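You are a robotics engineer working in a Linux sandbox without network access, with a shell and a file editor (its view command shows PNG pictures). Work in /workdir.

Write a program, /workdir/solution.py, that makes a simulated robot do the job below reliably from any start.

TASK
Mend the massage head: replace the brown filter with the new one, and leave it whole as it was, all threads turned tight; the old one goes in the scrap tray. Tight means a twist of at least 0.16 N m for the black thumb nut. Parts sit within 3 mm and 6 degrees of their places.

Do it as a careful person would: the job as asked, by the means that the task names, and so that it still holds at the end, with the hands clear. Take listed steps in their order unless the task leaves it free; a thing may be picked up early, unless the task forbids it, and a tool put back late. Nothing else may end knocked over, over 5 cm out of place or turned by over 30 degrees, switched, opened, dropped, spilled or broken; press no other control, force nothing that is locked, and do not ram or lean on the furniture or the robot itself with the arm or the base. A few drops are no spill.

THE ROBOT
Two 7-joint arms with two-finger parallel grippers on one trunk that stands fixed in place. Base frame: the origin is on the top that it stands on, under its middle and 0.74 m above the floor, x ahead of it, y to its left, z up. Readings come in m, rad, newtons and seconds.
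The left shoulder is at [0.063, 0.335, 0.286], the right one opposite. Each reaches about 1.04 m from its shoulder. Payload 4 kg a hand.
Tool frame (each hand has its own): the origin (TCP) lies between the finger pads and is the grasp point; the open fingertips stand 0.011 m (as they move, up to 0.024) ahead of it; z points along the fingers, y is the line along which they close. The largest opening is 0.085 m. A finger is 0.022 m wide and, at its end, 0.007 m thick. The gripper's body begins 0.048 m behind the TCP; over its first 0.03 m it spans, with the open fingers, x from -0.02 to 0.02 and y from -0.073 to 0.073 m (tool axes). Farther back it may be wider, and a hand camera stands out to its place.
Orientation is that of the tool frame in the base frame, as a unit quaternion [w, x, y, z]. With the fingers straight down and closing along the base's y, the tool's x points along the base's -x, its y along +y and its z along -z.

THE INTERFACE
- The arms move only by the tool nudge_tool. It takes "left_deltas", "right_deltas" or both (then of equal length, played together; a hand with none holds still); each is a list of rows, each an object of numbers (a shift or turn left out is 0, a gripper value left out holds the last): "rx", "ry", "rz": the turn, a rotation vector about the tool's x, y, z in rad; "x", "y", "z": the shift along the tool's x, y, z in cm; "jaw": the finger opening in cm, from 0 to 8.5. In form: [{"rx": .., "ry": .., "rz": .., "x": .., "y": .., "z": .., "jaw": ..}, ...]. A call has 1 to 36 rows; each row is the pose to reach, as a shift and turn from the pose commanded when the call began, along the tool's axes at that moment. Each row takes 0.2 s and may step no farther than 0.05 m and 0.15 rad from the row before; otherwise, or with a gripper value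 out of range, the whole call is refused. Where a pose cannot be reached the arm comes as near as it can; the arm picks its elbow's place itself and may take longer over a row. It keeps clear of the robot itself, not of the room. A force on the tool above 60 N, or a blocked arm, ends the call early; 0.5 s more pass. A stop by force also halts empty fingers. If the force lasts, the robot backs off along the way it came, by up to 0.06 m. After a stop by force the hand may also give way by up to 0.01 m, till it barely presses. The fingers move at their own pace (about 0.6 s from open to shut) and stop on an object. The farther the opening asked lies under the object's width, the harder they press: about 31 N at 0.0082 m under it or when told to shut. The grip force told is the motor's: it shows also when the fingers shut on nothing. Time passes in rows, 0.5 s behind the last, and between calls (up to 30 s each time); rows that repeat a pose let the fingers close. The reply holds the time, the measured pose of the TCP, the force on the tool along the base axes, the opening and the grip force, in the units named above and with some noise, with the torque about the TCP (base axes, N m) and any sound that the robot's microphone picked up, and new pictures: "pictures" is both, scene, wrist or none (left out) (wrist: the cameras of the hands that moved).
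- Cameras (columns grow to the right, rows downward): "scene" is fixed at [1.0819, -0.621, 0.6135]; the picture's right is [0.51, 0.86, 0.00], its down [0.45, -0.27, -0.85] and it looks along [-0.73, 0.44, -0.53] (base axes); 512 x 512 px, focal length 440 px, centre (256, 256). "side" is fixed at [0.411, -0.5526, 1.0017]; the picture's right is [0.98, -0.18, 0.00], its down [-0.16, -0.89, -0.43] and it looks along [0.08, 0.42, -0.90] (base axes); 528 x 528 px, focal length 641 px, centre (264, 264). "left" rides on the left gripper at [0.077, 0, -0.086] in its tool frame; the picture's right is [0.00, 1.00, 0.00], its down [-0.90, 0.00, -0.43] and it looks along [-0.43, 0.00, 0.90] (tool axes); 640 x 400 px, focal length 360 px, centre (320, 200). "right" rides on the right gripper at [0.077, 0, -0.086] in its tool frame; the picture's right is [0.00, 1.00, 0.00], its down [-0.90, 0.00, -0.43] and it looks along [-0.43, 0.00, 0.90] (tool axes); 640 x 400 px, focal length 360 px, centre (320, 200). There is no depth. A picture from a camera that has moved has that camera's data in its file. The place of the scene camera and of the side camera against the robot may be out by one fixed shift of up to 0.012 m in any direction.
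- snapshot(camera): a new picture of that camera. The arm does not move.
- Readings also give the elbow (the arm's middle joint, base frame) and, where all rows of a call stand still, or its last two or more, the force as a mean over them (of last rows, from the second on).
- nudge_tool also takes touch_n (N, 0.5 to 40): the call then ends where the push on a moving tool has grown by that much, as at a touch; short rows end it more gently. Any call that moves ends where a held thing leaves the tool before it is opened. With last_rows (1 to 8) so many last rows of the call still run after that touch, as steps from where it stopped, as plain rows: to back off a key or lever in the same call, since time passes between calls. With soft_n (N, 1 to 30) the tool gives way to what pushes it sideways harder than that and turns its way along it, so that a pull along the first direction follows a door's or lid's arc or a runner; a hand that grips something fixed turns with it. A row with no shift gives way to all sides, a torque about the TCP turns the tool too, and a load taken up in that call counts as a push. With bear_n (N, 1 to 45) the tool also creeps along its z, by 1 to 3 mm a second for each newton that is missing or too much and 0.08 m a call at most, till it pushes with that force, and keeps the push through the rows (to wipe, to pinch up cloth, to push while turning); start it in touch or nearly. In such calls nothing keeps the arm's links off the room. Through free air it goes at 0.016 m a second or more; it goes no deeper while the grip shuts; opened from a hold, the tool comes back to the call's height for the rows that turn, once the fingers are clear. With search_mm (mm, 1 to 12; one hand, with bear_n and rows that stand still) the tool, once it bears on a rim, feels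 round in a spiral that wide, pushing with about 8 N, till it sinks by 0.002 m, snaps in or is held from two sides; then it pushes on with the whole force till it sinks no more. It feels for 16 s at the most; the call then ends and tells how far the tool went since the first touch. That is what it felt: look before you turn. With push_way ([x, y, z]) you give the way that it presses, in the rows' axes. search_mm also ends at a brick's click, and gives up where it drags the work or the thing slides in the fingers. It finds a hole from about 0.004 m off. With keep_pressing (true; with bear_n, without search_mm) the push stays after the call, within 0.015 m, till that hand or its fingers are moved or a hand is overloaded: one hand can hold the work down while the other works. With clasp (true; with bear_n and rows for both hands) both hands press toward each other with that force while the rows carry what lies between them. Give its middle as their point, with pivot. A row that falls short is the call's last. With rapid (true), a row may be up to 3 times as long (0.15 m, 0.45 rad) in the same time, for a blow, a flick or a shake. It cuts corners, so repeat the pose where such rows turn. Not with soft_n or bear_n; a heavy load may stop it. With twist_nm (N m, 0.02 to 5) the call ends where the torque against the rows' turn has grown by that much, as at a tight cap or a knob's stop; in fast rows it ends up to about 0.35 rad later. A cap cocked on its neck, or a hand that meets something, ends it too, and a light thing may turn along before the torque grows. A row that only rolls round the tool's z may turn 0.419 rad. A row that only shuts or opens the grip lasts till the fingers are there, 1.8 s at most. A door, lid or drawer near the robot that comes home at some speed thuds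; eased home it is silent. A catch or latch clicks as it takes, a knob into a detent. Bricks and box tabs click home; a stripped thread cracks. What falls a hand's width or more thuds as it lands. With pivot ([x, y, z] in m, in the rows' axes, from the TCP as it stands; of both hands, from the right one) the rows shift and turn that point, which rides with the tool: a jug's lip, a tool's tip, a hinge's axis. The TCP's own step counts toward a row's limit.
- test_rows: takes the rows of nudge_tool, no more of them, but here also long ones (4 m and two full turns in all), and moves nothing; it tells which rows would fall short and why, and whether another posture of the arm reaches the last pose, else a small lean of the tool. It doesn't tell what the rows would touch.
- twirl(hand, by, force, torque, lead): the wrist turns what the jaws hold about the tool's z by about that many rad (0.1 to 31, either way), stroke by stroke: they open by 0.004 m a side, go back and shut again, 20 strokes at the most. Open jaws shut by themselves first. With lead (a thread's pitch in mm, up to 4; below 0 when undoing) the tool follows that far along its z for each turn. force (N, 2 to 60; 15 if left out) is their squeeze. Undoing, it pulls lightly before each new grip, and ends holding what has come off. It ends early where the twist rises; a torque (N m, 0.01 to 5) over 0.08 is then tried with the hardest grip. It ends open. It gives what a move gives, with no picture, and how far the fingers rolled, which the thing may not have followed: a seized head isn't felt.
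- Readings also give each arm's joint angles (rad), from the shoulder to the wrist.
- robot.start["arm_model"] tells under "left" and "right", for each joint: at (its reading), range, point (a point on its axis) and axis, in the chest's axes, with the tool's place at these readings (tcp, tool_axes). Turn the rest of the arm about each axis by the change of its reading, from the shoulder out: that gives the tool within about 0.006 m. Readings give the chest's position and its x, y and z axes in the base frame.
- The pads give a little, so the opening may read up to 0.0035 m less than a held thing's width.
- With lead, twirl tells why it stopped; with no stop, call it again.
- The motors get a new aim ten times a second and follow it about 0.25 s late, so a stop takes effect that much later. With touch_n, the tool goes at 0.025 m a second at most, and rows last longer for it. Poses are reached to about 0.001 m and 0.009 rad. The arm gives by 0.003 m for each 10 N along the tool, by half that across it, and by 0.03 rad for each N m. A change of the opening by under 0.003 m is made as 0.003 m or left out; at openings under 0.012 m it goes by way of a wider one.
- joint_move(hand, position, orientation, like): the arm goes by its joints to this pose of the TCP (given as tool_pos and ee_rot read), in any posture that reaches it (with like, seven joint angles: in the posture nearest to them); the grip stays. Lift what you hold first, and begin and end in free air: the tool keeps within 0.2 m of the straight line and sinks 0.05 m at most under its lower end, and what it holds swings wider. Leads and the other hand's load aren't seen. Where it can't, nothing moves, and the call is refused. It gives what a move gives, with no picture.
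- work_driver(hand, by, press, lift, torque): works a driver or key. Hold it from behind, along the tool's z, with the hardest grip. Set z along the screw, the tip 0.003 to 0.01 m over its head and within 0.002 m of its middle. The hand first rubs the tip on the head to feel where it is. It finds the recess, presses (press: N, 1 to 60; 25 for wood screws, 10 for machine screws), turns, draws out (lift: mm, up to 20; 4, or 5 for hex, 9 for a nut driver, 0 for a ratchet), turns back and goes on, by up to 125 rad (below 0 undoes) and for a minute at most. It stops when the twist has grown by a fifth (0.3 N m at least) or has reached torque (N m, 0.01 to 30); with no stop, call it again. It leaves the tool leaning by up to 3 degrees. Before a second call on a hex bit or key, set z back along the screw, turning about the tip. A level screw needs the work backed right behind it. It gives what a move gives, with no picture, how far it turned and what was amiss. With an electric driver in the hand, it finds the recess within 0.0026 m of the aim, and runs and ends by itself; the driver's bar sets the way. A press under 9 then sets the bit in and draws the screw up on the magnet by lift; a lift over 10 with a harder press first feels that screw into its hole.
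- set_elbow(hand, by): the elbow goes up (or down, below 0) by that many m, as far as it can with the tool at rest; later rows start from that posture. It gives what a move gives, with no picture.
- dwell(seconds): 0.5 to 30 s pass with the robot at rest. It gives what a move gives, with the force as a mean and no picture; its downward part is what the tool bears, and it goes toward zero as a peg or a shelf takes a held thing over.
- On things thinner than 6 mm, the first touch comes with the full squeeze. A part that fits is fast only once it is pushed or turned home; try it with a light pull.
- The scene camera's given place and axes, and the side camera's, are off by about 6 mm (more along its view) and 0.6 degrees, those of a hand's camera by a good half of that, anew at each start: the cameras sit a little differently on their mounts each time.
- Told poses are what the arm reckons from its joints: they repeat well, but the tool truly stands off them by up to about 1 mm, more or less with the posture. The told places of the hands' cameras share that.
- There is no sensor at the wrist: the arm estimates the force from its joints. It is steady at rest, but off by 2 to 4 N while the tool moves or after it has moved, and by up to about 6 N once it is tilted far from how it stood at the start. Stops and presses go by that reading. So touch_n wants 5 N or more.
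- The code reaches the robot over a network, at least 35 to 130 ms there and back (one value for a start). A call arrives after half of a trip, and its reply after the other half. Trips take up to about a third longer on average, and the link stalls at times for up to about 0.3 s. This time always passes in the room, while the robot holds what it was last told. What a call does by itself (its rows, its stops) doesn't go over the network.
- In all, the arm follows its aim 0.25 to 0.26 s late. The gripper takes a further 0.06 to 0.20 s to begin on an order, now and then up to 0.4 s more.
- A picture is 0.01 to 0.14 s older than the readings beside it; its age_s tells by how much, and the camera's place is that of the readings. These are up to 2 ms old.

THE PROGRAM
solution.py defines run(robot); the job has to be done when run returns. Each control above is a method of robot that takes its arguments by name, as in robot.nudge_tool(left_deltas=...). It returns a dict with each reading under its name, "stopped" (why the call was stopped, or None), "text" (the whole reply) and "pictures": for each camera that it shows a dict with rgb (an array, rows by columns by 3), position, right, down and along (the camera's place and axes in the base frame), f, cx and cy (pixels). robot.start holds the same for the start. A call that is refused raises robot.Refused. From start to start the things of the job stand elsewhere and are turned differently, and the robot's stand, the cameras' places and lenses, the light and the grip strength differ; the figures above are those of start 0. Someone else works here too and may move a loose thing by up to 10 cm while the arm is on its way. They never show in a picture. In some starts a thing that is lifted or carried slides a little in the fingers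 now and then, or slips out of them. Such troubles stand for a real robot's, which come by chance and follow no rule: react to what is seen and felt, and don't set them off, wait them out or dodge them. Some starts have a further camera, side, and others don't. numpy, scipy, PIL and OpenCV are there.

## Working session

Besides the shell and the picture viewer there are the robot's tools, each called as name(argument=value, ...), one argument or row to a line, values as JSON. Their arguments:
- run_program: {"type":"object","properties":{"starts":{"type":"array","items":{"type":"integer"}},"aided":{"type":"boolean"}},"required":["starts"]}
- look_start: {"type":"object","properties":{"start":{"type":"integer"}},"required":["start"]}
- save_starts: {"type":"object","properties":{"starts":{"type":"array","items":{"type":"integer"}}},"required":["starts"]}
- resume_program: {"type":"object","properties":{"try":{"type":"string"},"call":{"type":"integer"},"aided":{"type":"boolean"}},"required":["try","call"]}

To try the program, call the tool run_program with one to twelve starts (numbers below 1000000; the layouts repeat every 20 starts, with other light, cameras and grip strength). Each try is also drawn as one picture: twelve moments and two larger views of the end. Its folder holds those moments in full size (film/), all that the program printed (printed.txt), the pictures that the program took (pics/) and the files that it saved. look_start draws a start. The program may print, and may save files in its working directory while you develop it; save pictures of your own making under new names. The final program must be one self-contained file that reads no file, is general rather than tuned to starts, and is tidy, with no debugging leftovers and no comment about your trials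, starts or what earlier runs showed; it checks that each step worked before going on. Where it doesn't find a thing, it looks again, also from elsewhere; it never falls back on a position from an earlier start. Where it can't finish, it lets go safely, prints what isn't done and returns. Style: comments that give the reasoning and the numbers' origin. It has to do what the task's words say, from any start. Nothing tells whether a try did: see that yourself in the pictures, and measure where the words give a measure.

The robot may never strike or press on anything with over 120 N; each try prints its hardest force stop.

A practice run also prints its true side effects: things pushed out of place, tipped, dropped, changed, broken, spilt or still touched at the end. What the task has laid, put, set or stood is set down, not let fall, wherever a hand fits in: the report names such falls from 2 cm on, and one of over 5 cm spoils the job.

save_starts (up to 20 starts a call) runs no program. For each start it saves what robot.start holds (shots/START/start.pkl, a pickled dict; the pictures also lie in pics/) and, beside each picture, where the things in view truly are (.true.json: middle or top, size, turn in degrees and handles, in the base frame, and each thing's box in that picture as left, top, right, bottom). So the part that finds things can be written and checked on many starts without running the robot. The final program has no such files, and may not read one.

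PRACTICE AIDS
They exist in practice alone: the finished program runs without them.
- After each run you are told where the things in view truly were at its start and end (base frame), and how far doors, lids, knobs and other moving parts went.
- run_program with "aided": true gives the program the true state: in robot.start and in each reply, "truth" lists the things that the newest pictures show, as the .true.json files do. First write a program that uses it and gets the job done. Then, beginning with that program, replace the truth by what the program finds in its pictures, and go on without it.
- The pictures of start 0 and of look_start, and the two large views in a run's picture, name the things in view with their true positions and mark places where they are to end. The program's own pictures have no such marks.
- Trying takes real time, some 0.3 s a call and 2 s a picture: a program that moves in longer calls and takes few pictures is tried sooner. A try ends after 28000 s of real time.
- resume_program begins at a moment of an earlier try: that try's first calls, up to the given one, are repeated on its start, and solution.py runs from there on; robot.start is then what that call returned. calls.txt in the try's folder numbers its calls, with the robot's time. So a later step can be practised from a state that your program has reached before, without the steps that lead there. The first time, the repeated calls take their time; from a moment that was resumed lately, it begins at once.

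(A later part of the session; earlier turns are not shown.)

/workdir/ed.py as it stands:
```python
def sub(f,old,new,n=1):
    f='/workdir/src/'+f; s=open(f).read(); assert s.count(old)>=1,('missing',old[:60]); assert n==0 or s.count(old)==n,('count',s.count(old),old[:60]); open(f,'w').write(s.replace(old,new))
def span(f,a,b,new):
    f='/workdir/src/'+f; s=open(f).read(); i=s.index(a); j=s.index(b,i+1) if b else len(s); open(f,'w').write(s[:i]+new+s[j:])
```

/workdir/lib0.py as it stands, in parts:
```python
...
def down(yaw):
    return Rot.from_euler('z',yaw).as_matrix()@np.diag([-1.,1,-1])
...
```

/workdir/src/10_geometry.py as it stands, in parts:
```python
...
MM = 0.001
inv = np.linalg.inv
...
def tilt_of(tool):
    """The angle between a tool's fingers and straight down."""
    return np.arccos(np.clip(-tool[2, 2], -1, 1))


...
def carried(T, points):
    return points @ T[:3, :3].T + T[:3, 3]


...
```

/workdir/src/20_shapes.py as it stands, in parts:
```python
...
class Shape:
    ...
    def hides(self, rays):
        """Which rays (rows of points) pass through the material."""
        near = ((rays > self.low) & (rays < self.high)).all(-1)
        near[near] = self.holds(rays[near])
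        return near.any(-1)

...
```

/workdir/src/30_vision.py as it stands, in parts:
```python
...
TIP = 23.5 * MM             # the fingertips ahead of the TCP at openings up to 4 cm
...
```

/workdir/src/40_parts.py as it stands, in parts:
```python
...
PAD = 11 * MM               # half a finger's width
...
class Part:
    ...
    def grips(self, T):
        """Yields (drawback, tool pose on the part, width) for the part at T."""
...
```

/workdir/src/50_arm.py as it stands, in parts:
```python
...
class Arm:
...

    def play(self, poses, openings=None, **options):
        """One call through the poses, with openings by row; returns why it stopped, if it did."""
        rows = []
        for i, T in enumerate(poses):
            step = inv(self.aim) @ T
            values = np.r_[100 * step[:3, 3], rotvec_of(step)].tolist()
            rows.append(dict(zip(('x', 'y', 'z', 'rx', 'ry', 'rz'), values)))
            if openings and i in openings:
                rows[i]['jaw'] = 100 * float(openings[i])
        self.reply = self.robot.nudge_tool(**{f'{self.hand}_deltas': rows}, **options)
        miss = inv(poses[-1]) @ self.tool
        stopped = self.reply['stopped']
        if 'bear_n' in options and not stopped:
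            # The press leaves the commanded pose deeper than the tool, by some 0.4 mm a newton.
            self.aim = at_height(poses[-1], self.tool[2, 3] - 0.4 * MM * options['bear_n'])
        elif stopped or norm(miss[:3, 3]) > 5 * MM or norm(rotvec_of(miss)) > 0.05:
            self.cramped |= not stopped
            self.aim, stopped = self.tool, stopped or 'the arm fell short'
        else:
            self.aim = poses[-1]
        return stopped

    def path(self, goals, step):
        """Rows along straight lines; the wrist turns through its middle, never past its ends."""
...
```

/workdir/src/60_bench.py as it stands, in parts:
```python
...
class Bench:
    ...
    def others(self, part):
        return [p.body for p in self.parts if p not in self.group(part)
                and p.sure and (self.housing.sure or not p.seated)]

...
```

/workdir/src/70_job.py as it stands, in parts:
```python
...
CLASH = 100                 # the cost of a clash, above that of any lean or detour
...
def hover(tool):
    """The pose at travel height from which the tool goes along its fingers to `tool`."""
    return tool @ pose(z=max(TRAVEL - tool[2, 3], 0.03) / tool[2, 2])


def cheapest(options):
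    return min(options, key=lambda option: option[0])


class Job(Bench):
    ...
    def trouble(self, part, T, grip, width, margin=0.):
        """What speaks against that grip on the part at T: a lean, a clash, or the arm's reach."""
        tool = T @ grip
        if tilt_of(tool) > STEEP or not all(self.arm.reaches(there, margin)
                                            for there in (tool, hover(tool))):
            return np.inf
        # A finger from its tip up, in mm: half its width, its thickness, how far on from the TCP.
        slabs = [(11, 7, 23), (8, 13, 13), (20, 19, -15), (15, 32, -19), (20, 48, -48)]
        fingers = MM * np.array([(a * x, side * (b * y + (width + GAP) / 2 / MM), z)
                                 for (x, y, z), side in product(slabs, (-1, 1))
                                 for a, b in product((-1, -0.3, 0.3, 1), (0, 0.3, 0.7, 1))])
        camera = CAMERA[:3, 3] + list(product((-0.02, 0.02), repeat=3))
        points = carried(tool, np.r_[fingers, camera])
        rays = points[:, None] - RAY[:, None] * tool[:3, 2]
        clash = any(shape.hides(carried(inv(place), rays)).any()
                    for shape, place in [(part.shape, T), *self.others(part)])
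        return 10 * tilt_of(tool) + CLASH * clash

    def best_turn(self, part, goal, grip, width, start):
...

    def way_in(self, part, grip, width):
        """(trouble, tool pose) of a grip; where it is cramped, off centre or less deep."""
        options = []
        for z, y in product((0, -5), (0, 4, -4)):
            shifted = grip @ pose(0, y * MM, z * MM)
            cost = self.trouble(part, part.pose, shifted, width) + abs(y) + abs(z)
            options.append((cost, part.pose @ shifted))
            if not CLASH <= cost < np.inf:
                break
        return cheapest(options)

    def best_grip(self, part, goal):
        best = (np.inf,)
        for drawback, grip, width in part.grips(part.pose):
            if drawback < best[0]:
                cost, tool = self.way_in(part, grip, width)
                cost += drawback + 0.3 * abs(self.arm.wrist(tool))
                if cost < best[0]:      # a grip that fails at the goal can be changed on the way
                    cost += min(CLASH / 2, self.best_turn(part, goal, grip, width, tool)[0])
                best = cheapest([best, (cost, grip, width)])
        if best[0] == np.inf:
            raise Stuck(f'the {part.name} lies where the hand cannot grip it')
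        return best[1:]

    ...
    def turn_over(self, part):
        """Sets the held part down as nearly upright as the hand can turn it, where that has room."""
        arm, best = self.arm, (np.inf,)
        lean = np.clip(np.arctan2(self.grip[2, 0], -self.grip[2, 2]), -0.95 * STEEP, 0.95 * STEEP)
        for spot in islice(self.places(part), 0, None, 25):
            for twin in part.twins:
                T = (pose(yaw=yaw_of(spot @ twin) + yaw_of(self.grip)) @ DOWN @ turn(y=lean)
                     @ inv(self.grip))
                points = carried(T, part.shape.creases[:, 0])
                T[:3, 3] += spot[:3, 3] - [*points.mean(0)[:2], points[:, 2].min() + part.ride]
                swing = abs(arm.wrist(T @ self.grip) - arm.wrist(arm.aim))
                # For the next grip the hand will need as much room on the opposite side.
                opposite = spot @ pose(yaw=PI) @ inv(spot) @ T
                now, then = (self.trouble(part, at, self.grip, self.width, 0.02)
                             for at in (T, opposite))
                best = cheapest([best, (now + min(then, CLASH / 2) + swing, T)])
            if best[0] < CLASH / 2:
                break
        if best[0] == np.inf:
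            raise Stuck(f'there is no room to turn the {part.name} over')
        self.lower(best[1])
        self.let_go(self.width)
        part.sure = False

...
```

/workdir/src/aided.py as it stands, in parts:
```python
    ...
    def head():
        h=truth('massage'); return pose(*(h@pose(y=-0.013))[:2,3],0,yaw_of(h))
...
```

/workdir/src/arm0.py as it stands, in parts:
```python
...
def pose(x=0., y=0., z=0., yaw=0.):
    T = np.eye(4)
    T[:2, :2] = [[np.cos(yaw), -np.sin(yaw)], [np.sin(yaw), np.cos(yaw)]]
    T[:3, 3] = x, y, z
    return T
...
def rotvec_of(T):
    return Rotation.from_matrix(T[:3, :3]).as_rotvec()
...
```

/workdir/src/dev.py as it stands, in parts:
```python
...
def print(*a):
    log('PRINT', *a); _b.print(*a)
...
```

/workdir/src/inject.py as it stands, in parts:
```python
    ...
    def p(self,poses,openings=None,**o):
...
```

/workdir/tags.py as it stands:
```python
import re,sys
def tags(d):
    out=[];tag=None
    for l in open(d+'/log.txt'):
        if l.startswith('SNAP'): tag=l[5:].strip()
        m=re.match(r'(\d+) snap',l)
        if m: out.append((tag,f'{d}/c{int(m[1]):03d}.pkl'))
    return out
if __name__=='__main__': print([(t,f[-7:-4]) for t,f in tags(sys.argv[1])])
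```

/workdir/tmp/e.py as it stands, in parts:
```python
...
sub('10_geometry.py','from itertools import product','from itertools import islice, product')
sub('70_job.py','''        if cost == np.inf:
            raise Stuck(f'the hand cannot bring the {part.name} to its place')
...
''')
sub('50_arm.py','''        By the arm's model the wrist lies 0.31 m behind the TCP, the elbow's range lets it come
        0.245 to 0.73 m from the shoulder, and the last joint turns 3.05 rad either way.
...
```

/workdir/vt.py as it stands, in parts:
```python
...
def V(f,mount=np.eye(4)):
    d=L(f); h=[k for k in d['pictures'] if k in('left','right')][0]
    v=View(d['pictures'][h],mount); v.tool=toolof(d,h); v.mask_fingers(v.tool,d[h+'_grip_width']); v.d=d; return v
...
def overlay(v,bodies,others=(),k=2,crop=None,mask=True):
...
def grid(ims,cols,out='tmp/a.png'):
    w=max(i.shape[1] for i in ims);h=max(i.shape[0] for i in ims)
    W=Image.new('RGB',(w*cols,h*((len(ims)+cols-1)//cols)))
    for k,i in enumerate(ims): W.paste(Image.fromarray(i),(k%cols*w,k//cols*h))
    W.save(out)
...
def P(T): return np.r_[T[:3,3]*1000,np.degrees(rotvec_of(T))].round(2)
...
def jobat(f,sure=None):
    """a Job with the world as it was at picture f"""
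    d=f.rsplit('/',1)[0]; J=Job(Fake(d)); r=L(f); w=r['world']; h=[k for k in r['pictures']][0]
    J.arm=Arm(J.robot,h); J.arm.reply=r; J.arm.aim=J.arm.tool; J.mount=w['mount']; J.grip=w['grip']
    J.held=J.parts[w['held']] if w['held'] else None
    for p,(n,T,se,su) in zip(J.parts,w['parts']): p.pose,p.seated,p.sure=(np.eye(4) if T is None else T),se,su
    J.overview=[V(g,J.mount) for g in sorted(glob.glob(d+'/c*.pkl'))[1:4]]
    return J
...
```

```bash
cd /workdir && ./ll runs/033_start85 50 73 330 | cut -c1-420; echo; ./ll runs/033_start94 46 86 250
```

```text
50 190.5 3 p [0.3539 -0.1833 0.0963] F [2.8 -0.5 2.2] Mz -0.04 w 0.0343 0.0 j7 -0.44
PRINT injected drop thumb nut [-82.9 -75.9 58.4 38.1 0.1]
51 191.8 1 p [0.3539 -0.1833 0.0963] F [2.9 -0.4 2.0] Mz -0.04 w 0.0 30.2 j7 -0.44
PRINT Setback: the thumb nut slipped out.
52 192.8 1 p [0.3539 -0.1833 0.0963] F [2.6 -0.2 2.3] Mz -0.04 w 0.0121 0.1 j7 -0.44
53 194.2 4 p [0.354 -0.1831 0.1347] F [2.8 1.1 0.1] Mz -0.19 w 0.0121 0.0 j7 -0.45
>> unscrew thumb nut
>> park thumb nut
54 196.4 5 p [0.3932 -0.2127 0.2217] F [2.2 -0.6 1.8] Mz -0.18 w 0.0851 0.1 j7 -0.3
>> detect thumb nut
 FIT thumb nut [335.4 -221.7 -0.2 -0 0.] 0.74 moved [-0.9 1.7 -8.2 -0 0.]
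 FIT thumb nut [305.5 -278.4 18.7 15 0.] 0.38 moved [20.3 -8 10.7 0 0.]
 FIT thumb nut [299.2 -290 1 15 0.] 0.44 moved [11 0.6 -7 0 0.]
 FIT thumb nut [333.9 -279.8 13.5 20 0.] 0.47 moved [0.5 1 5.5 -0 0.]
<< detect [335.4 -221.7 8 -0 0.]
>> examine thumb nut
56 198.6 5 p [0.3379 -0.2237 0.135] F [2.2 1.6 2.7] Mz -0.05 w 0.0851 0.1 j7 -0.3
58 202.3 14 p [0.3335 -0.2236 0.1346] F [2.0 -0.1 0.8] Mz -0.13 w 0.0851 0.1 j7 1.1
>> recognise thumb nut
 FIT thumb nut [337.2 -223.7 8 -0 0.] 0.86 moved [1.9 -2 0 -0 0.]
 FIT thumb nut [333.7 -223.7 8 -0 0.] 0.86 moved [-1.7 -2 0 -0 0.]
<< recognise 0.95 [335.4 -222 28.5 43.8 0.2]
<< examine True [335.4 -222 28.5 43.8 0.2] -1.0
>> take thumb nut
60 210.3 13 p [0.3207 -0.1611 0.1349] F [1.5 1.1 -0.2] Mz -0.26 w 0.0376 0.0 j7 0.64
 FIT thumb nut [335.3 -222.3 28.5 43.8 0.2] 0.94 moved [-0.3 0.2 -0 -0 0.]
62 211.9 3 p [0.3207 -0.1612 0.1347] F [1.6 1.0 -0.4] Mz -0.27 w 0.0376 0.1 j7 0.64
63 213.1 3 p [0.3302 -0.2016 0.0623] F [2.7 -0.1 0.7] Mz -0.28 w 0.0376 0.0 j7 0.64
64 215.3 8 6 p [0.3339 -0.2162 0.0374] F [2.0 1.5 -0.5] Mz -0.14 w 0.0376 0.0 j7 0.63
65 216.4 1 p [0.334 -0.2162 0.0375] F [1.7 1.3 -0.1] Mz -0.14 w 0.026 41.9 j7 0.63
66 217.4 2 p [0.3335 -0.2163 0.0434] F [1.4 -0.5 -0.3] Mz -0.15 w 0.026 42.1 j7 0.63
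67 218.7 3 p [0.3337 -0.2161 0.0574] F [1.3 -0.7 0.7] Mz -0.15 w 0.026 42.0 j7 0.62
68 220.1 4 p [0.3336 -0.2158 0.135] F [1.7 0.5 0.6] Mz -0.24 w 0.026 42.4 j7 0.56
>> carry
>> turn_over thumb nut
>> lower
69 225.3 26 p [0.1513 -0.1979 0.1353] F [1.1 1.4 0.2] Mz -0.25 w 0.026 41.3 j7 0.58 left hand out of reach approached as far as the arm can: row 11 (row 11: the arm would meet the other arm; short by 0.014 m and 0.07 rad)
PRINT Setback: the arm fell short.
70 228.3 8 p [0.1273 -0.0645 0.419] F [2.4 0.2 0.8] Mz -0.17 w 0.026 41.7 j7 0.59
71 231.6 joint p [0.2369 -0.0283 0.4208] F [1.4 -0.8 0.7] Mz -0.12 w 0.026 41.7 j7 0.01
>> unscrew thumb nut
>> park thumb nut
>> take thumb nut
>> carry
>> turn_over thumb nut
>> lower
72 240.6 27 p [-0.064 -0.1414 0.1916] F [2.6 1.7 0.0] Mz -0.37 w 0.026 41.9 j7 0.27 left hand out of reach approached as far as the arm can: row 22 (row 22: the arm would meet the robot's body; short by 0.018 m and 0.087 rad)
PRINT Setback: the arm fell short.
73 242.6 7 p [-0.0464 -0.0753 0.3715] F [1.9 0.4 0.3] Mz -0.14 w 0.0255 41.6 j7 0.46 left hand out of reach approached as far as the arm can: row 6 (row 6: the arm would meet the robot's body; short by 0.017 m and 0.052 rad)

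46 176.4 6 p [0.2134 -0.2065 0.1352] F [-0.6 -1.8 1.6] Mz -0.16 w 0.0341 0.1 j7 0.23 heard: thud
47 177.6 3 p [0.2135 -0.2062 0.1349] F [-0.7 -1.7 1.8] Mz -0.15 w 0.0341 0.0 j7 0.23
PRINT injected drop thumb nut [-113.5 45.7 97 -20.4 0.2]
48 178.8 1 p [0.2136 -0.2062 0.1349] F [-0.6 -1.9 1.6] Mz -0.14 w 0.0 25.8 j7 0.23
PRINT Setback: injected.
49 179.9 1 p [0.2136 -0.2062 0.1349] F [-0.6 -1.8 1.6] Mz -0.15 w 0.012 0.0 j7 0.23
>> unscrew thumb nut
>> park thumb nut
50 182.2 5 p [0.2268 -0.2527 0.2221] F [-2.2 0.9 -1.9] Mz 0.07 w 0.0848 0.0 j7 0.01
>> detect thumb nut
 FIT thumb nut [217.5 -278.6 7.9 35 0.] 0.4 moved [0.8 -1.3 -0.1 0 0.]
 FIT thumb nut [238.7 -278.8 5.1 40 0.] 0.44 moved [-1.1 -13.2 -2.9 -0 0.]
 FIT thumb nut [232.5 -300.8 7.5 35 0.] 0.42 moved [-0 14.8 -0.5 0 0.]
 FIT thumb nut [232.6 -300.6 7.9 35 0.] 0.39 moved [-17.8 15.4 -0.1 0 0.]
<< detect
>> examine thumb nut
52 184.2 5 p [0.2143 -0.2081 0.1421] F [-1.4 2.3 -2.1] Mz 0.09 w 0.0848 0.0 j7 0.03
54 187.9 14 p [0.211 -0.2063 0.1417] F [-2.4 -0.3 -2.4] Mz -0.01 w 0.0848 0.0 j7 1.38
>> recognise thumb nut
 FIT thumb nut [209.7 -190.1 38 58.7 0.] 0.18 moved [11.1 11.3 0 -0 0.]
 FIT thumb nut [211.2 -204.9 38 58.7 0.] 0.37 moved [-0.7 2.3 0 -0 0.]
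<< recognise 0.85 [219.9 -203.8 14.7 -159 57.6]
<< examine True [219.9 -203.8 14.7 -159 57.6] 0.54
>> take thumb nut
56 196.0 12 p [0.3615 -0.1633 0.1348] F [-3.4 -0.4 -2.3] Mz 0.1 w 0.0385 0.0 j7 1.49
 FIT thumb nut [220.3 -203.6 14.7 -159 57.6] 0.95 moved [-0.2 -0 0.4 -0 0.]
58 197.4 3 p [0.3613 -0.1633 0.1349] F [-3.4 -0.5 -2.3] Mz 0.09 w 0.0385 0.1 j7 1.49
59 202.3 36 6 p [0.3084 -0.1792 0.0878] F [-2.8 -1.7 -2.1] Mz 0.01 w 0.0385 0.0 j7 1.52 stopped in row 21 (left hand): touch
60 203.6 22 6 p [0.307 -0.179 0.0861] F [-2.8 0.2 -1.9] Mz 0.25 w 0.0385 0.4 j7 1.52 stopped in row 3 (left hand): touch
61 204.8 21 6 p [0.3065 -0.1794 0.0861] F [-1.1 0.6 -0.8] Mz 0.16 w 0.0385 0.5 j7 1.52 stopped in row 3 (left hand): touch
62 205.7 1 p [0.3066 -0.1789 0.0862] F [0.5 -1.4 -2.0] Mz 0.25 w 0.0387 1.8 j7 1.52
63 207.3 5 p [0.3626 -0.1631 0.1353] F [-4.6 -0.6 -2.8] Mz 0.15 w 0.0385 0.0 j7 1.49
PRINT Setback: the fingers missed the thumb nut.
>> unscrew thumb nut
>> park thumb nut
64 211.4 14 p [0.2139 -0.2511 0.223] F [0.0 -0.7 -2.1] Mz 0.0 w 0.0853 0.1 j7 0.34
>> detect thumb nut
 FIT thumb nut [235.6 -281.5 16.9 35 0.] 0.43 moved [-4.6 -15.7 8.9 0 0.]
 FIT thumb nut [223.3 -290.4 15.8 40 0.] 0.46 moved [-1.6 -14.2 7.8 -0 0.]
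 FIT thumb nut [237.6 -309.9 19.5 35 0.] 0.43 moved [-18.1 5 11.5 0 0.]
 FIT thumb nut [232 -300.4 11.5 40 0.] 0.32 moved [2.1 15.4 3.5 -0 0.]
<< detect [223.3 -290.4 8 40 0.]
>> examine thumb nut
66 213.5 5 p [0.2214 -0.2926 0.1355] F [-0.8 -0.7 -1.4] Mz 0.0 w 0.0853 0.0 j7 0.36
68 217.2 14 p [0.2244 -0.2893 0.1358] F [-1.8 0.4 -0.3] Mz -0.05 w 0.0853 0.2 j7 -1.08
>> recognise thumb nut
 FIT thumb nut [224.4 -293.7 8 40 0.] 0.39 moved [-1.3 -3.2 0 -0 0.]
 FIT thumb nut [235.9 -290.8 8 40 0.] 0.45 moved [9.5 -8.4 0 -0 0.]
<< recognise 0 [223.3 -290.4 8 40 0.]
70 226.8 28 p [0.2193 -0.2873 0.1353] F [-3.1 -0.8 -0.8] Mz -0.04 w 0.0853 0.1 j7 2.18
>> recognise thumb nut
 FIT thumb nut [224.4 -293.7 8 40 0.] 0.39 moved [-1.3 -3.2 0 -0 0.]
 FIT thumb nut [235.9 -290.8 8 40 0.] 0.45 moved [9.5 -8.4 0 -0 0.]
 FIT thumb nut [227.4 -295.1 8 40 0.] 0.5 moved [0.2 -6.3 0 -0 0.]
<< recognise 0 [223.3 -290.4 8 40 0.]
<< examine False [220.3 -203.6 14.7 -159 57.6] 0.54
>> examine thumb nut
72 233.5 5 p [0.2173 -0.2004 0.1425] F [-0.2 0.8 -1.4] Mz 0.16 w 0.0853 0.1 j7 2.11
74 237.2 14 p [0.218 -0.2045 0.1427] F [-2.5 -0.9 -1.6] Mz 0.0 w 0.0853 0.1 j7 0.73
>> recognise thumb nut
 FIT thumb nut [215.4 -194.2 38 -159 0.] 0.41 moved [1.3 -10.6 0 -0 0.]
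 FIT thumb nut [219.8 -211 38 -159 0.] 0.55 moved [3.1 6.7 0 -0 0.]
<< recognise 0.9 [219.7 -203.7 14.6 -159.2 58.2]
<< examine True [219.7 -203.7 14.6 -159.2 58.2] 0.53
>> take thumb nut
76 245.2 12 p [0.3616 -0.1643 0.1349] F [-3.9 -0.7 -0.2] Mz 0.09 w 0.0377 0.1 j7 1.5
 FIT thumb nut [220 -203.4 14.6 -159.2 58.2] 0.94 moved [-0.2 -0.2 0.3 0 0.]
78 246.6 3 p [0.3622 -0.1636 0.135] F [-4.2 -0.3 0.3] Mz 0.18 w 0.0377 0.0 j7 1.5
79 251.4 36 6 p [0.3075 -0.1781 0.0879] F [-1.4 -1.7 -1.7] Mz 0.1 w 0.038 0.1 j7 1.53 stopped in row 21 (left hand): touch
80 252.7 22 6 p [0.306 -0.1784 0.0861] F [-3.8 -0.2 -2.7] Mz 0.19 w 0.0377 0.1 j7 1.53 stopped in row 4 (left hand): touch
81 254.0 21 6 p [0.3034 -0.1799 0.0843] F [-2.2 -1.5 -1.6] Mz 0.04 w 0.038 0.8 j7 1.52 stopped in row 3 (left hand): touch
82 255.2 21 6 p [0.3029 -0.1797 0.084] F [-2.5 -0.1 -1.2] Mz 0.22 w 0.038 0.3 j7 1.53 stopped in row 3 (left hand): touch
83 256.0 1 p [0.303 -0.1795 0.0845] F [-1.0 -0.8 0.1] Mz 0.31 w 0.038 1.0 j7 1.52
84 257.6 5 p [0.3621 -0.1638 0.1344] F [-1.6 -1.8 -3.4] Mz -0.13 w 0.0377 0.1 j7 1.49
PRINT Setback: the fingers missed the thumb nut.
>> unscrew thumb nut
>> park thumb nut
85 261.9 15 p [0.2152 -0.2515 0.2231] F [-1.3 0.1 -0.3] Mz -0.08 w 0.0848 0.0 j7 0.34
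>> detect thumb nut
 FIT thumb nut [236.4 -280.4 12.4 35 0.] 0.39 moved [-3.1 -15.5 4.4 0 0.]
 FIT thumb nut [225.1 -290.2 5.5 35 0.] 0.36 moved [1.5 -15.5 -2.5 0 0.]
 FIT thumb nut [240.1 -293.6 6.8 35 0.] 0.33 moved [-8 14.5 -1.2 0 0.]
 FIT thumb nut [231.1 -301.5 7.8 35 0.] 0.34 moved [-0.4 14.8 -0.2 0 0.]
<< detect
>> examine thumb nut
```

```bash
cd /workdir && cat > tmp/m.py <<'E'
from vt import *
r='033_start94'; fs=[f'runs/{r}/c{n:03d}.pkl' for n in(53,55,57)]
J=jobat(fs[2]); vs=[V(f,J.mount) for f in fs]; p=J.nuts[0]
print(P(inv(J.housing.pose)@p.pose))
rows=[]
for d,g,w in p.grips(p.pose):
    c,tool=J.way_in(p,g,w)
    if c<np.inf: rows.append((round(c+d,1),round(c,1),round(d,1),w,round(tilt_of(tool),2),P(tool)))
for r_ in sorted(rows,key=lambda r:r[0]): print(*r_)
grid([overlay(v,[p.body],J.others(p),k=1) for v in vs],2)
E
./py tmp/m.py
```

```text
[-110.59   39.67    6.74   60.29  -33.52  109.7 ]
110.5 107.9 2.6 0.026000000000000002 0.79 [ 243.24 -194.82   35.38   24.7  -133.14   10.23]
110.5 107.9 2.6 0.026000000000000002 0.79 [ 243.24 -194.82   35.38  156.62   29.05  -64.87]
110.6 108.7 1.8 0.026000000000000002 0.87 [ 243.78 -195.63   33.1    53.67 -118.6    -9.54]
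110.6 108.7 1.8 0.026000000000000002 0.87 [ 243.78 -195.63   33.1  -142.58  -64.52   72.29]
110.6 108.7 1.8 0.026000000000000002 0.87 [ 243.1  -193.85   33.1   143.9    -8.37  -58.37]
110.6 108.7 1.8 0.026000000000000002 0.87 [ 243.1  -193.85   33.1    -7.74 -133.14   31.22]
111.0 105.2 5.8 0.026000000000000002 0.52 [ 242.17 -195.23   36.84   27.42 -147.81    7.35]
111.0 105.2 5.8 0.026000000000000002 0.52 [ 242.17 -195.23   36.84  166.     30.79  -44.48]
111.4 103.5 7.9 0.026000000000000002 0.35 [ 240.79 -195.76   37.97   29.23 -157.57    5.15]
111.4 103.5 7.9 0.026000000000000002 0.35 [ 240.79 -195.76   37.97  170.86   31.7   -30.13]
111.7 101.7 10.0 0.026000000000000002 0.17 [ 238.91 -196.48   38.6    31.03 -167.29    2.72]
111.7 101.7 10.0 0.026000000000000002 0.17 [ 238.91 -196.48   38.6   174.55   32.38  -15.27]
111.7 106.7 5.0 0.026000000000000002 0.67 [ 243.8  -197.3    35.54   54.8  -132.28  -17.36]
111.7 106.7 5.0 0.026000000000000002 0.67 [ 243.8  -197.3    35.54 -146.59  -60.73   51.58]
111.7 106.7 5.0 0.026000000000000002 0.67 [ 242.   -192.6    35.54  149.89   -3.88  -38.98]
111.7 106.7 5.0 0.026000000000000002 0.67 [ 242.   -192.6    35.54   -3.83 -147.67   33.94]
112.1 100.0 12.1 0.026000000000000002 0.0 [ 236.61 -197.36   38.59  -32.83  176.98    0.  ]
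112.1 100.0 12.1 0.026000000000000002 0.0 [ 236.61 -197.36   38.59 -176.98  -32.83   -0.  ]
112.6 105.5 7.1 0.026000000000000002 0.55 [ 243.09 -198.59   36.78   55.21 -141.29  -22.96]
112.6 105.5 7.1 0.026000000000000002 0.55 [ 243.09 -198.59   36.78 -147.89  -57.79   37.93]
112.6 108.7 3.8 0.026000000000000002 0.87 [ 242.75 -191.38   33.41  129.35  -35.41  -34.17]
112.6 108.7 3.8 0.026000000000000002 0.87 [ 242.75 -191.38   33.41  -37.69 -137.67   55.97]
112.6 105.5 7.1 0.026000000000000002 0.55 [ 240.6  -192.11   36.78  152.61   -0.87  -25.75]
112.6 105.5 7.1 0.026000000000000002 0.55 [ 240.6  -192.11   36.78   -0.89 -157.31   35.7 ]
113.8 104.7 9.2 0.026000000000000002 0.47 [ 238.72 -191.92   37.45  154.3     2.16  -12.35]
113.8 104.7 9.2 0.026000000000000002 0.47 [ 238.72 -191.92   37.45    2.33 -166.91   37.41]
114.2 108.3 5.9 0.026000000000000002 0.83 [ 241.74 -189.91   34.34  130.61  -30.41  -22.55]
114.2 108.3 5.9 0.026000000000000002 0.83 [ 241.74 -189.91   34.34  -34.06 -146.28   61.55]
115.6 104.4 11.3 0.026000000000000002 0.44 [ 236.41 -192.04   37.53  154.96    5.17    1.14]
115.6 104.4 11.3 0.026000000000000002 0.44 [ 236.41 -192.04   37.53   -5.83  174.85  -38.71]
115.9 101.7 14.2 0.026000000000000002 0.17 [ 233.93 -198.39   37.96  -31.03  167.29    2.72]
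115.9 101.7 14.2 0.026000000000000002 0.17 [ 233.93 -198.39   37.96 -174.55  -32.38  -15.27]
116.2 108.2 8.0 0.026000000000000002 0.82 [ 240.22 -188.8    34.76  131.05  -25.31  -11.  ]
116.2 108.2 8.0 0.026000000000000002 0.82 [ 240.22 -188.8    34.76  -29.88 -154.73   67.24]
118.0 104.7 13.4 0.026000000000000002 0.47 [ 233.74 -192.46   37.01  154.57    8.15   14.67]
118.0 104.7 13.4 0.026000000000000002 0.47 [ 233.74 -192.46   37.01   -8.72  165.29  -36.13]
118.4 108.3 10.1 0.026000000000000002 0.83 [ 238.22 -188.1    34.68  130.68  -20.12    0.46]
118.4 108.3 10.1 0.026000000000000002 0.83 [ 238.22 -188.1    34.68   24.99  162.33  -72.75]
```

View /workdir/tmp/a.png

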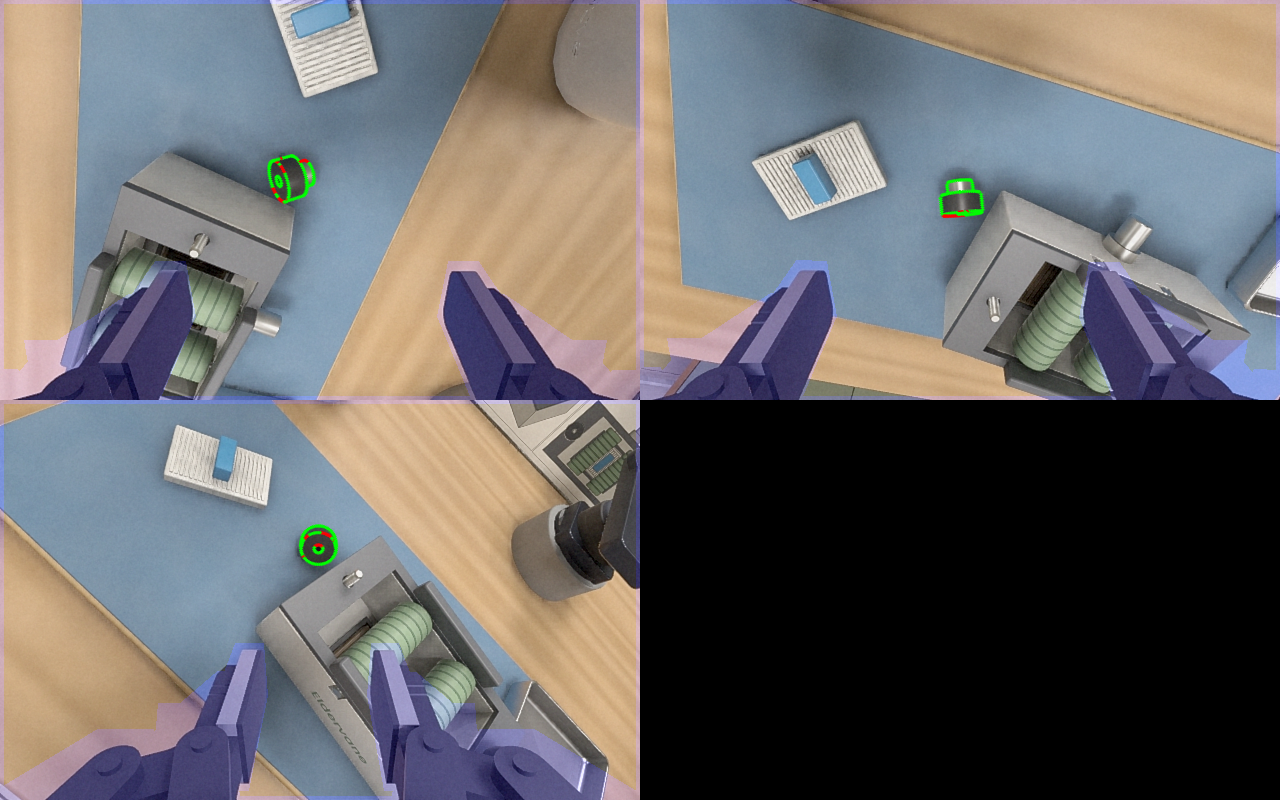

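```bash
cd /workdir && grep -l "test_" runs/*/log.txt runs/*/printed.txt runs/*/calls.txt 2>/dev/null | head; grep -h -A3 "test_rows" runs/*/log.txt runs/*/printed.txt 2>/dev/null | head -20; grep -n "test_rows" -r src/*.py *.py | head; grep -h "^69 \|^72 \|^402 \|^415 \|^127 " runs/033_start85/log.txt runs/033_start88/log.txt runs/033_start92/log.txt | grep reach
```

```text
runs/014_start11/log.txt
runs/014_start4/log.txt
runs/014_start11/calls.txt
runs/014_start4/calls.txt
3 test_rows right hand would fall short: row 1, 2 (row 1: joint 4 at its end (1 is at the shoulder); short by 0.066 m and 0.157 rad; no clear posture reaches the 
{'stopped': None, 'text': 'right hand would fall short: row 1, 2 (row 1: joint 4 at its end (1 is at the shoulder); short by 0.066 m and 0.157 rad; no clear posture reaches the last pose from here; it does with the tool turned by [-0.367, 0.367, 0.0] rad about the base axes)', 'right hand would fall short': 'row 1, 2 (row 1: joint 4 at its end (1 is at the shoulder); short by 0.066 m and 0.157 rad; no clear posture reaches the last pose from here; it does with the tool turned by [-0.367, 0.367, 0.0] rad about the base axes)', 'truth': [{'name': 'massage head', 'centre': [0.381, -0.237, 0.043], 'size': [0.164, 0.116, 0.07], 'yaw': 2.0, 'tilt': 0, 'foot_top_z': [0.008, 0.078]}, {'name': 'new filter', 'centre': [0.163, -0.195, 0.019], 'size': [0.072, 0.044, 0.022], 'yaw': 86.0, 'tilt': 0, 'foot_top_z': [0.008, 0.03]}, {'name': 'green roller', 'centre': [0.357, -0.251, 0.055], 'size': [0.028, 0.089, 0.028], 'yaw': 2.0, 'tilt': 0, 'foot_top_z': [0.041, 0.069]}, {'name': 'green roller', 'centre': [0.405, -0.249, 0.055], 'size': [0.028, 0.089, 0.028], 'yaw': 2.0, 'tilt': 0, 'foot_top_z': [0.041, 0.069]}, {'name': 'grey sealing frame', 'centre':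 [0.381, -0.25, 0.069], 'size': [0.164, 0.09, 0.018], 'yaw': 2.0, 'tilt': 0, 'foot_top_z': [0.06, 0.078]}, {'name': 'black thumb nut', 'centre': [0.311, -0.253, 0.075], 'size': [0.027, 0.026, 0.02], 'yaw': 2.0, 'tilt': 0, 'foot_top_z': [0.065, 0.085]}, {'name': 'black thumb nut', 'centre': [0.451, -0.247, 0.075], 'size': [0.027, 0.026, 0.02], 'yaw': 2.0, 'tilt': 0, 'foot_top_z': [0.065, 0.085]}, {'name': 'brown filter', 'centre': [0.381, -0.25, 0.027], 'size': [0.072, 0.044, 0.022], 'yaw': 2.0, 'tilt': 0, 'foot_top_z': [0.016, 0.038]}, {'name': 'scrap tray', 'top': [0.607, -0.16, 0.012], 'size': [0.1, 0.076], 'yaw': 2.0}, {'name': 'service board', 'centre': [0.419, -0.213, 0.004], 'size': [0.52, 0.22, 0.008], 'yaw': 2.0, 'tilt': 0, 'foot_top_z': [0.0, 0.008]}, {'name': 'scrap tray', 'centre': [0.607, -0.16, 0.019], 'size': [0.11, 0.085, 0.022], 'yaw': 2.0, 'tilt': 0, 'foot_top_z': [0.008, 0.03]}, {'name': 'service leaflet', 'centre': [0.504, 0.264, 0.133], 'size': [0.42, 0.193, 0.265], 'yaw': -5.0, 'tilt': 0, 'foot_top_z': [0.0, 0.265]}, {'name': 'card terminal', 'centre': [0.67, 0.61, 0.16], 'size': [0.088, 0.195, 0.04], 'yaw': 90.0, 'tilt': 0, 'foot_top_z': [0.14, 0.18]}], 'pictures': {}}
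RES (0.06, -0.33) 0.11 0 0 False right hand would fall short: row 1, 2 (row 1: joint 4 at its end (1 is at the shoulder); short by 0.066 m and 0.157 rad; no clear posture reaches the last pose from here; it does with the tool turned by [-0.367, 0.367, 0.0] rad about the base axes)
4 test_rows right hand would fall short: row 2 (row 2: joint 4 at its end (1 is at the shoulder); short by 0.07 m and 0.0 rad; no clear posture reaches the last p
RES (0.06, -0.33) 0.11 0 0.26 False right hand would fall short: row 2 (row 2: joint 4 at its end (1 is at the shoulder); short by 0.07 m and 0.0 rad; no clear posture reaches the last pose from here; it does with the tool turned by [-0.175, 0.192, 0.052] rad about the base axes)
5 test_rows every row is in reach
RES (0.06, -0.33) 0.11 0 0.52 True every row is in reach
6 test_rows right hand would fall short: row 1, 2 (row 1: joint 4 at its end (1 is at the shoulder); short by 0.064 m and 0.244 rad; no clear posture reaches the 
RES (0.06, -0.33) 0.11 1.57 0 False right hand would fall short: row 1, 2 (row 1: joint 4 at its end (1 is at the shoulder); short by 0.064 m and 0.244 rad; no clear posture reaches the last pose from here; it does with the tool turned by [0.0, 0.524, 0.0] rad about the base axes)
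7 test_rows right hand would fall short: row 1, 2 (row 1: the arm would meet the robot's body; short by 0.009 m and 0.035 rad; no clear posture reaches the last p
RES (0.06, -0.33) 0.11 1.57 0.26 False right hand would fall short: row 1, 2 (row 1: the arm would meet the robot's body; short by 0.009 m and 0.035 rad; no clear posture reaches the last pose from here; it does with the tool turned by [0.0, 0.262, 0.0] rad about the base axes)
8 test_rows every row is in reach
RES (0.06, -0.33) 0.11 1.57 0.52 True every row is in reach
9 test_rows right hand would fall short: row 1, 2 (row 1: joint 4 at its end (1 is at the shoulder); short by 0.039 m and 0.087 rad; no clear posture reaches the 
RES (0.06, -0.33) 0.14 0 0 False right hand would fall short: row 1, 2 (row 1: joint 4 at its end (1 is at the shoulder); short by 0.039 m and 0.087 rad; no clear posture reaches the last pose from here; it does with the tool turned by [-0.367, 0.367, 0.0] rad about the base axes)
10 test_rows every row is in reach
RES (0.06, -0.33) 0.14 0 0.26 False every row is in reach
11 test_rows every row is in reach
RES (0.06, -0.33) 0.14 0 0.52 True every row is in reach
12 test_rows right hand would fall short: row 1, 2 (row 1: joint 4 at its end (1 is at the shoulder); short by 0.044 m and 0.175 rad; no clear posture reaches the 
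69 225.3 nudge 26 p [0.1513, -0.1979, 0.1353] F [1.1, 1.4, 0.2] Mz -0.25 w 0.026 41.3 J [1.38, 0.7, -0.05, 1.42, 0.04, 1.03, 0.58] left hand out of reach, approached as far as the arm can: row 11 (row 11: the arm would meet the other arm; short by 0.014 m and 0.07 rad)
72 240.6 nudge 27 p [-0.064, -0.1414, 0.1916] F [2.6, 1.7, 0.0] Mz -0.37 w 0.026 41.9 J [1.76, 1.07, -0.84, 0.97, 0.91, 2.03, 0.27] left hand out of reach, approached as far as the arm can: row 22 (row 22: the arm would meet the robot's body; short by 0.018 m and 0.087 rad)
402 923.6 nudge 26 p [0.1142, -0.0543, 0.1406] F [0.9, 2.2, -1.1] Mz -0.31 w 0.0267 31.5 J [2.02, 0.47, 0.32, 2.0, 0.45, 0.79, -2.02] left hand out of reach, approached as far as the arm can: row 21 (row 21: the arm would meet the robot's body; short by 0.019 m and 0.07 rad)
127 376.0 nudge 23 p [0.2837, -0.317, 0.1408] F [0.5, 1.2, 0.4] Mz -0.03 w 0.0381 0.0 J [-1.7, -0.2, -1.52, 2.52, -0.47, 0.51, 0.56] right hand out of reach, approached as far as the arm can: row 6 (row 6: joint 4 at its end (1 is at the shoulder); short by 0.003 m and 0.035 rad)
415 963.5 nudge 33 p [0.2857, -0.084, 0.1388] F [1.9, 0.6, 0.3] Mz -0.06 w 0.0269 43.6 J [-1.2, -0.76, -2.11, 1.99, -0.02, 0.86, -1.79] right hand out of reach, approached as far as the arm can: row 29 (row 29: the arm would meet the robot's body; short by 0.004 m and 0.052 rad)
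```

```bash
cd /workdir && cat > tmp/e2.py <<'E'
from ed import *
span('50_arm.py','    def play(self, poses','        self.reply = self.robot.nudge_tool','''    def rows(self, poses):
        steps = [inv(self.aim) @ T for T in poses]
        return [dict(zip(('x', 'y', 'z', 'rx', 'ry', 'rz'),
                         np.r_[100 * step[:3, 3], rotvec_of(step)].tolist())) for step in steps]

    def manages(self, *goals):
        """The robot's own word on a way; unlike `reaches`, it heeds every link of both arms."""
        poses = self.path(goals, 0.04)
        rows = self.rows(poses[::-(len(poses) // 36 + 1)][::-1])
        return 'fall short' not in self.robot.test_rows(**{f'{self.hand}_deltas': rows})['text']

    def play(self, poses, openings=None, **options):
        """One call through the poses, with openings by row; returns why it stopped, if it did."""
        rows = self.rows(poses)
        for i, opening in (openings or {}).items():
            rows[i]['jaw'] = 100 * float(opening)
''')
sub('70_job.py','''        clash = any(shape.hides(carried(inv(place), rays)).any()
                    for shape, place in [(part.shape, T), *self.others(part)])
        return 10 * tilt_of(tool) + CLASH * clash
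''','''        clashes = sum(shape.hides(carried(inv(place), rays)).sum()
                      for shape, place in [(part.shape, T), *self.others(part)])
        return 10 * tilt_of(tool) + CLASH * (clashes > 0) + 3 * clashes
''')
span('70_job.py','    def way_in','    def best_grip','''    def way_in(self, part, grip, width):
        """(trouble, tool pose) of a grip; where it is cramped, off centre, less deep or askew.

        The closing pads turn a loose part square to themselves.
        """
        options = []
        for yaw, z, y in product((0,) if part.seated else (0, 0.4, -0.4), (0, -5), (0, 4, -4)):
            tool = part.pose @ grip @ pose(0, y * MM, z * MM)
            tips = pose(*carried(tool, np.array([0, 0, TIP - PAD])))
            tool = tips @ pose(yaw=yaw) @ inv(tips) @ tool
            cost = self.trouble(part, part.pose, inv(part.pose) @ tool, width)
            options.append((cost + abs(y) + abs(z) + 25 * abs(yaw), tool))
            if not CLASH <= cost < np.inf:
                break
        return cheapest(options)

''')
sub('70_job.py','''                best = cheapest([best, (now + min(then, CLASH / 2) + swing, T)])
''','''                cost, tool = now + min(then, CLASH / 2) + swing, T @ self.grip
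                if cost < best[0] and arm.manages(hover(tool), tool):
                    best = cost, T
''')
E
./py tmp/e2.py && time ./py tmp/m.py | head -12; cat > tmp/n.py <<'E'
from vt import *
r='033_start94'; J=jobat(f'runs/{r}/c057.pkl'); p=J.nuts[0]; p.spot=pose(.3,-.25,.008)
t=time.time(); g,w=J.best_grip(p,p.spot); print(time.time()-t,P(p.pose@g),w,J.way_in(p,g,w)[0])
E
./py tmp/n.py
```

```text
[-110.59   39.67    6.74   60.29  -33.52  109.7 ]
149.9 135.7 14.2 0.026000000000000002 0.17 [ 235.02 -203.16   42.89  -63.83  158.25    5.58]
149.9 135.7 14.2 0.026000000000000002 0.17 [ 235.02 -203.16   42.89 -162.93  -65.72  -14.25]
182.1 170.0 12.1 0.026000000000000002 0.0 [ 238.04 -201.1    43.59  -67.34  166.93    0.  ]
182.1 170.0 12.1 0.026000000000000002 0.0 [ 238.04 -201.1    43.59 -166.93  -67.34   -0.  ]
217.6 210.5 7.1 0.026000000000000002 0.55 [ 243.09 -198.59   36.78   55.21 -141.29  -22.96]
217.6 210.5 7.1 0.026000000000000002 0.55 [ 243.09 -198.59   36.78 -147.89  -57.79   37.93]
238.7 228.7 10.0 0.026000000000000002 0.17 [ 240.7  -199.17   43.52   63.83 -158.25    5.58]
238.7 228.7 10.0 0.026000000000000002 0.17 [ 240.7  -199.17   43.52  162.93   65.72  -14.25]
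254.7 249.7 5.0 0.026000000000000002 0.67 [ 246.9  -197.18   39.47   54.8  -132.28  -17.36]
254.7 249.7 5.0 0.026000000000000002 0.67 [ 246.9  -197.18   39.47 -146.59  -60.73   51.58]
263.6 252.4 11.3 0.026000000000000002 0.44 [ 234.   -186.87   40.37  151.3    35.96    7.96]
3.5891075134277344 [ 233.93 -198.39   37.96  -31.03  167.29    2.72] 0.026000000000000002 135.7453302301878
real	0m5.620s
user	0m5.261s
sys	0m0.301s
```

```bash
cd /workdir && cat tw.py; ./py tw.py runs/033_start84; ./py tw.py runs/033_start92; grep -n -B6 "<< twist_let_go 0.1[67]" runs/033_start88/log.txt | cut -c1-200
```

```text
"""dev: tightening table with the nut's true turn"""
import sys,re,numpy as np
for d in sys.argv[1:]:
    ls=open(d+'/log.txt').read().split('\n'); nuts={};head=None;p=None;on=False;out=[];k=0
    for l in ls:
        m=re.match(r'(\d+) [\d.]+ nudge (.*?) p \[(.*?)\] F \[(.*?)\] Mz (\S+) w (\S+) (\S+) J \[.*, (\S+)\](.*)',l)
        if m:
            p=np.array(eval(m[3]))
            if on and (' 9' in m[2] or m[2]=='1' and out and ' 9' in out[-1][1]): out.append([m[1],m[2],'z%.1f'%(p[2]*1000),'F(%s)'%m[4].replace(' ',''),'M'+m[5],'j'+m[8],'S' if m[9].strip() else '',None])
        m=re.match(r'\s+T (black thumb nut|massage head) \((.*?)\) (\S+)',l)
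        if m:
            c=np.array(eval(m[2]))
            if 'head' in m[1]: head=float(m[3])
            elif p is not None and np.hypot(*(c-p)[:2])<.01: nut=float(m[3]); nz=c[2]
        if out and (l.startswith('<< twist') or m or out[-1][-1] is None) and out[-1][0]!='=' and out[-1][0]!='#': out[-1][-1]='a%d'%((nut-head+180)%360-180)
        if l.startswith('>> screw_on'): on=True; out.append(['#','',''])
        if l.startswith('<< twist') and on: out.append(['=','%.2f\n'%float(l.split()[-1]),''])
    print(d); print(' '+' '.join(' '.join(x for x in o if x)+(' |' if o[0].isdigit() else '') for o in out))
runs/033_start84
 # # 353 36 9 0.24 z95.3 F(0.2,-0.8,-0.3) M0.12 j-1.21 S a77 | 354 4 9 z95.2 F(0.4,4.2,8.7) M0.29 j-1.12 a71 | 355 1 z95.2 F(1.4,0.8,-0.2) M0.3 j-1.12 a71 | = -0.01
 358 33 9 0.24 z93.6 F(-1.1,3.0,10.7) M0.31 j1.42 a-106 | 359 1 z93.6 F(-0.1,0.1,0.9) M0.3 j1.42 a-106 | = 0.01
 362 36 9 0.24 z92.6 F(1.3,-0.5,0.3) M0.0 j1.09 S a83 | 363 4 9 z92.1 F(0.1,1.8,8.1) M0.31 j1.17 a82 | 364 1 z92.1 F(1.4,-1.1,-0.7) M0.17 j1.17 a82 | = 0.14
 367 4 9 z93.6 F(-1.6,2.7,6.7) M0.09 j1.24 a82 | 368 1 z93.6 F(0.4,0.9,-1.2) M0.16 j1.24 a82 | = -0.07
 371 36 9 0.24 z92.6 F(0.7,0.4,0.7) M0.21 j-1.27 S a80 | 372 4 9 z92.5 F(0.8,3.2,9.2) M0.55 j-1.2 a76 | 373 1 z92.5 F(2.0,0.2,0.4) M0.29 j-1.2 a76 | = 0.26
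 376 4 9 z94.3 F(-0.8,3.1,11.0) M0.49 j-1.14 a72 | 377 1 z94.4 F(1.1,1.2,-0.3) M0.25 j-1.14 a72 | = 0.24
 # # # 464 36 9 0.24 z94.7 F(1.9,0.3,0.5) M0.21 j-0.92 S a-139 | 465 4 9 z94.7 F(-2.5,1.2,9.2) M0.36 j-0.85 a-145 | 466 1 z94.6 F(0.1,0.3,0.4) M0.35 j-0.85 a-145 | = 0.01
 469 30 9 0.24 z93.9 F(-0.9,3.2,10.0) M0.21 j1.34 a52 | 470 1 z93.9 F(1.5,-0.4,-0.8) M0.17 j1.34 a52 | = 0.04
 473 36 9 0.24 z93.8 F(-1.5,-0.1,1.2) M0.53 j-0.26 S a-27 | 474 4 9 z93.8 F(0.3,3.0,8.5) M0.24 j-0.18 a-33 | 475 1 z93.9 F(2.4,2.7,1.7) M0.2 j-0.18 a-33 | = 0.04
 478 21 9 0.24 z93.4 F(-0.4,1.6,1.3) M0.0 j1.12 S a-120 | 479 4 9 z93.3 F(1.3,4.3,8.1) M0.33 j1.19 a-124 | 480 1 z93.4 F(2.3,2.1,2.2) M0.14 j1.19 a-124 | = 0.19
 483 4 9 z93.5 F(0.3,2.3,9.7) M0.6 j1.26 a-128 | 484 1 z93.5 F(2.1,0.1,1.8) M0.29 j1.26 a-128 | = 0.31
 487 4 9 z94.8 F(-1.5,3.5,8.6) M0.59 j1.31 a-131 | 488 1 z94.7 F(0.0,1.6,-0.7) M0.21 j1.32 a-131 | = 0.38

runs/033_start92
 # # 352 36 9 0.24 z94.1 F(-1.4,0.5,10.5) M0.09 j-1.33 a-61 | 353 1 z94.2 F(0.5,0.9,1.8) M0.11 j-1.33 a-61 | = -0.02
 356 36 9 0.24 z93.9 F(1.6,-0.4,1.6) M-0.13 j-0.97 S a130 | 357 4 9 z93.8 F(-3.1,-0.9,9.2) M0.28 j-1.04 a126 | 358 1 z93.9 F(0.6,0.1,1.1) M0.0 j-1.04 a126 | = 0.28
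 361 4 9 z94.5 F(-3.8,-0.1,7.6) M0.36 j-1.1 a120 | 362 1 z94.5 F(-0.4,0.8,-0.3) M0.06 j-1.1 a120 | = 0.30
 # # # # 465 36 9 0.24 z94.2 F(-3.9,2.3,7.3) M-0.01 j-0.44 a116 | 466 1 z94.2 F(0.1,0.6,1.3) M-0.02 j-0.44 a116 | = 0.01
 469 36 9 0.24 z93.7 F(0.2,-1.0,0.6) M0.1 j-0.23 S a-63 | 470 4 9 z93.6 F(-1.7,-1.5,8.6) M0.22 j-0.31 a-68 | 471 1 z93.6 F(1.1,-0.3,0.5) M0.03 j-0.31 a-68 | = 0.19
 474 4 9 z93.5 F(-0.2,0.1,8.6) M0.24 j-0.39 a-71 | 475 1 z93.6 F(1.7,0.2,1.0) M0.09 j-0.39 a-71 | = 0.15
 478 4 9 z94.4 F(-0.2,-1.1,6.3) M0.46 j-0.47 a-72 | 479 1 z94.5 F(0.3,0.0,1.0) M0.14 j-0.47 a-72 | = 0.32
 482 4 9 z94.2 F(-1.5,1.1,7.9) M0.27 j-0.55 a-76 | 483 1 z94.2 F(0.5,1.1,0.3) M0.02 j-0.55 a-76 | = 0.25

210-      T green roller (0.282, -0.113, 0.054) 92.0 9
211-      T green roller (0.28, -0.065, 0.054) 92.0 9
212-      T grey sealing frame (0.281, -0.09, 0.069) 92.0 0
213-      T black thumb nut (0.279, -0.02, 0.075) 126.0 0
214-      T brown filter (0.281, -0.09, 0.027) 92.0 0
215-85 237.4 nudge 1 p [0.279, -0.0202, 0.1011] F [2.5, 1.5, 0.1] Mz -0.21 w 0.0383 0.0 J [0.7, 0.57, -0.44, 1.91, 0.35, 0.73, 1.69]
216:<< twist_let_go 0.16999999999999998
```

```bash
cd /workdir && cat > src/10_head.tmp <<'E'
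"""Replaces the filter of a massage head.

The head is a stack: housing, filter, two rollers, sealing frame and two thumb nuts. One arm takes
it apart from the top, lays each part aside on a free place, puts the brown filter in the scrap
tray, builds the stack up again round the new filter and turns both nuts tight.

The seats leave about 1 mm of play, less than the cameras' stated places are off. So the hand
camera is calibrated on the head itself, and every pose comes from fitting a model of the thing to
the edges in a close picture, taken just before the fingers go down. Each step checks its result.
If that fails, the hand is cleared, the part is searched for and the step is done again.
"""

E
cat src/10_head.tmp src/10_geometry.py > tmp/x && mv tmp/x src/10_geometry.py && rm src/10_head.tmp; awk 'length>100{print FILENAME":"FNR": "$0}' src/[1-7]0_*.py
```

```text
src/60_bench.py:8: SURE, CERTAIN = 0.55, 0.78  # shares of matching edges: the least for a true pose, the most for a false
src/70_job.py:51:         """Of the poses that equal `goal`, the best to bring the part to from the tool pose `start`."""
src/70_job.py:53:         return cheapest((self.trouble(part, goal @ twin, grip, width) + 2 * bool(i and part.turns[2])
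src/70_job.py:279:         """Sets the held part down as nearly upright as the hand can turn it, where that has room."""
src/70_job.py:502:         """Sets down what the hand still holds, at its spot or else right below, and lifts it clear."""
```

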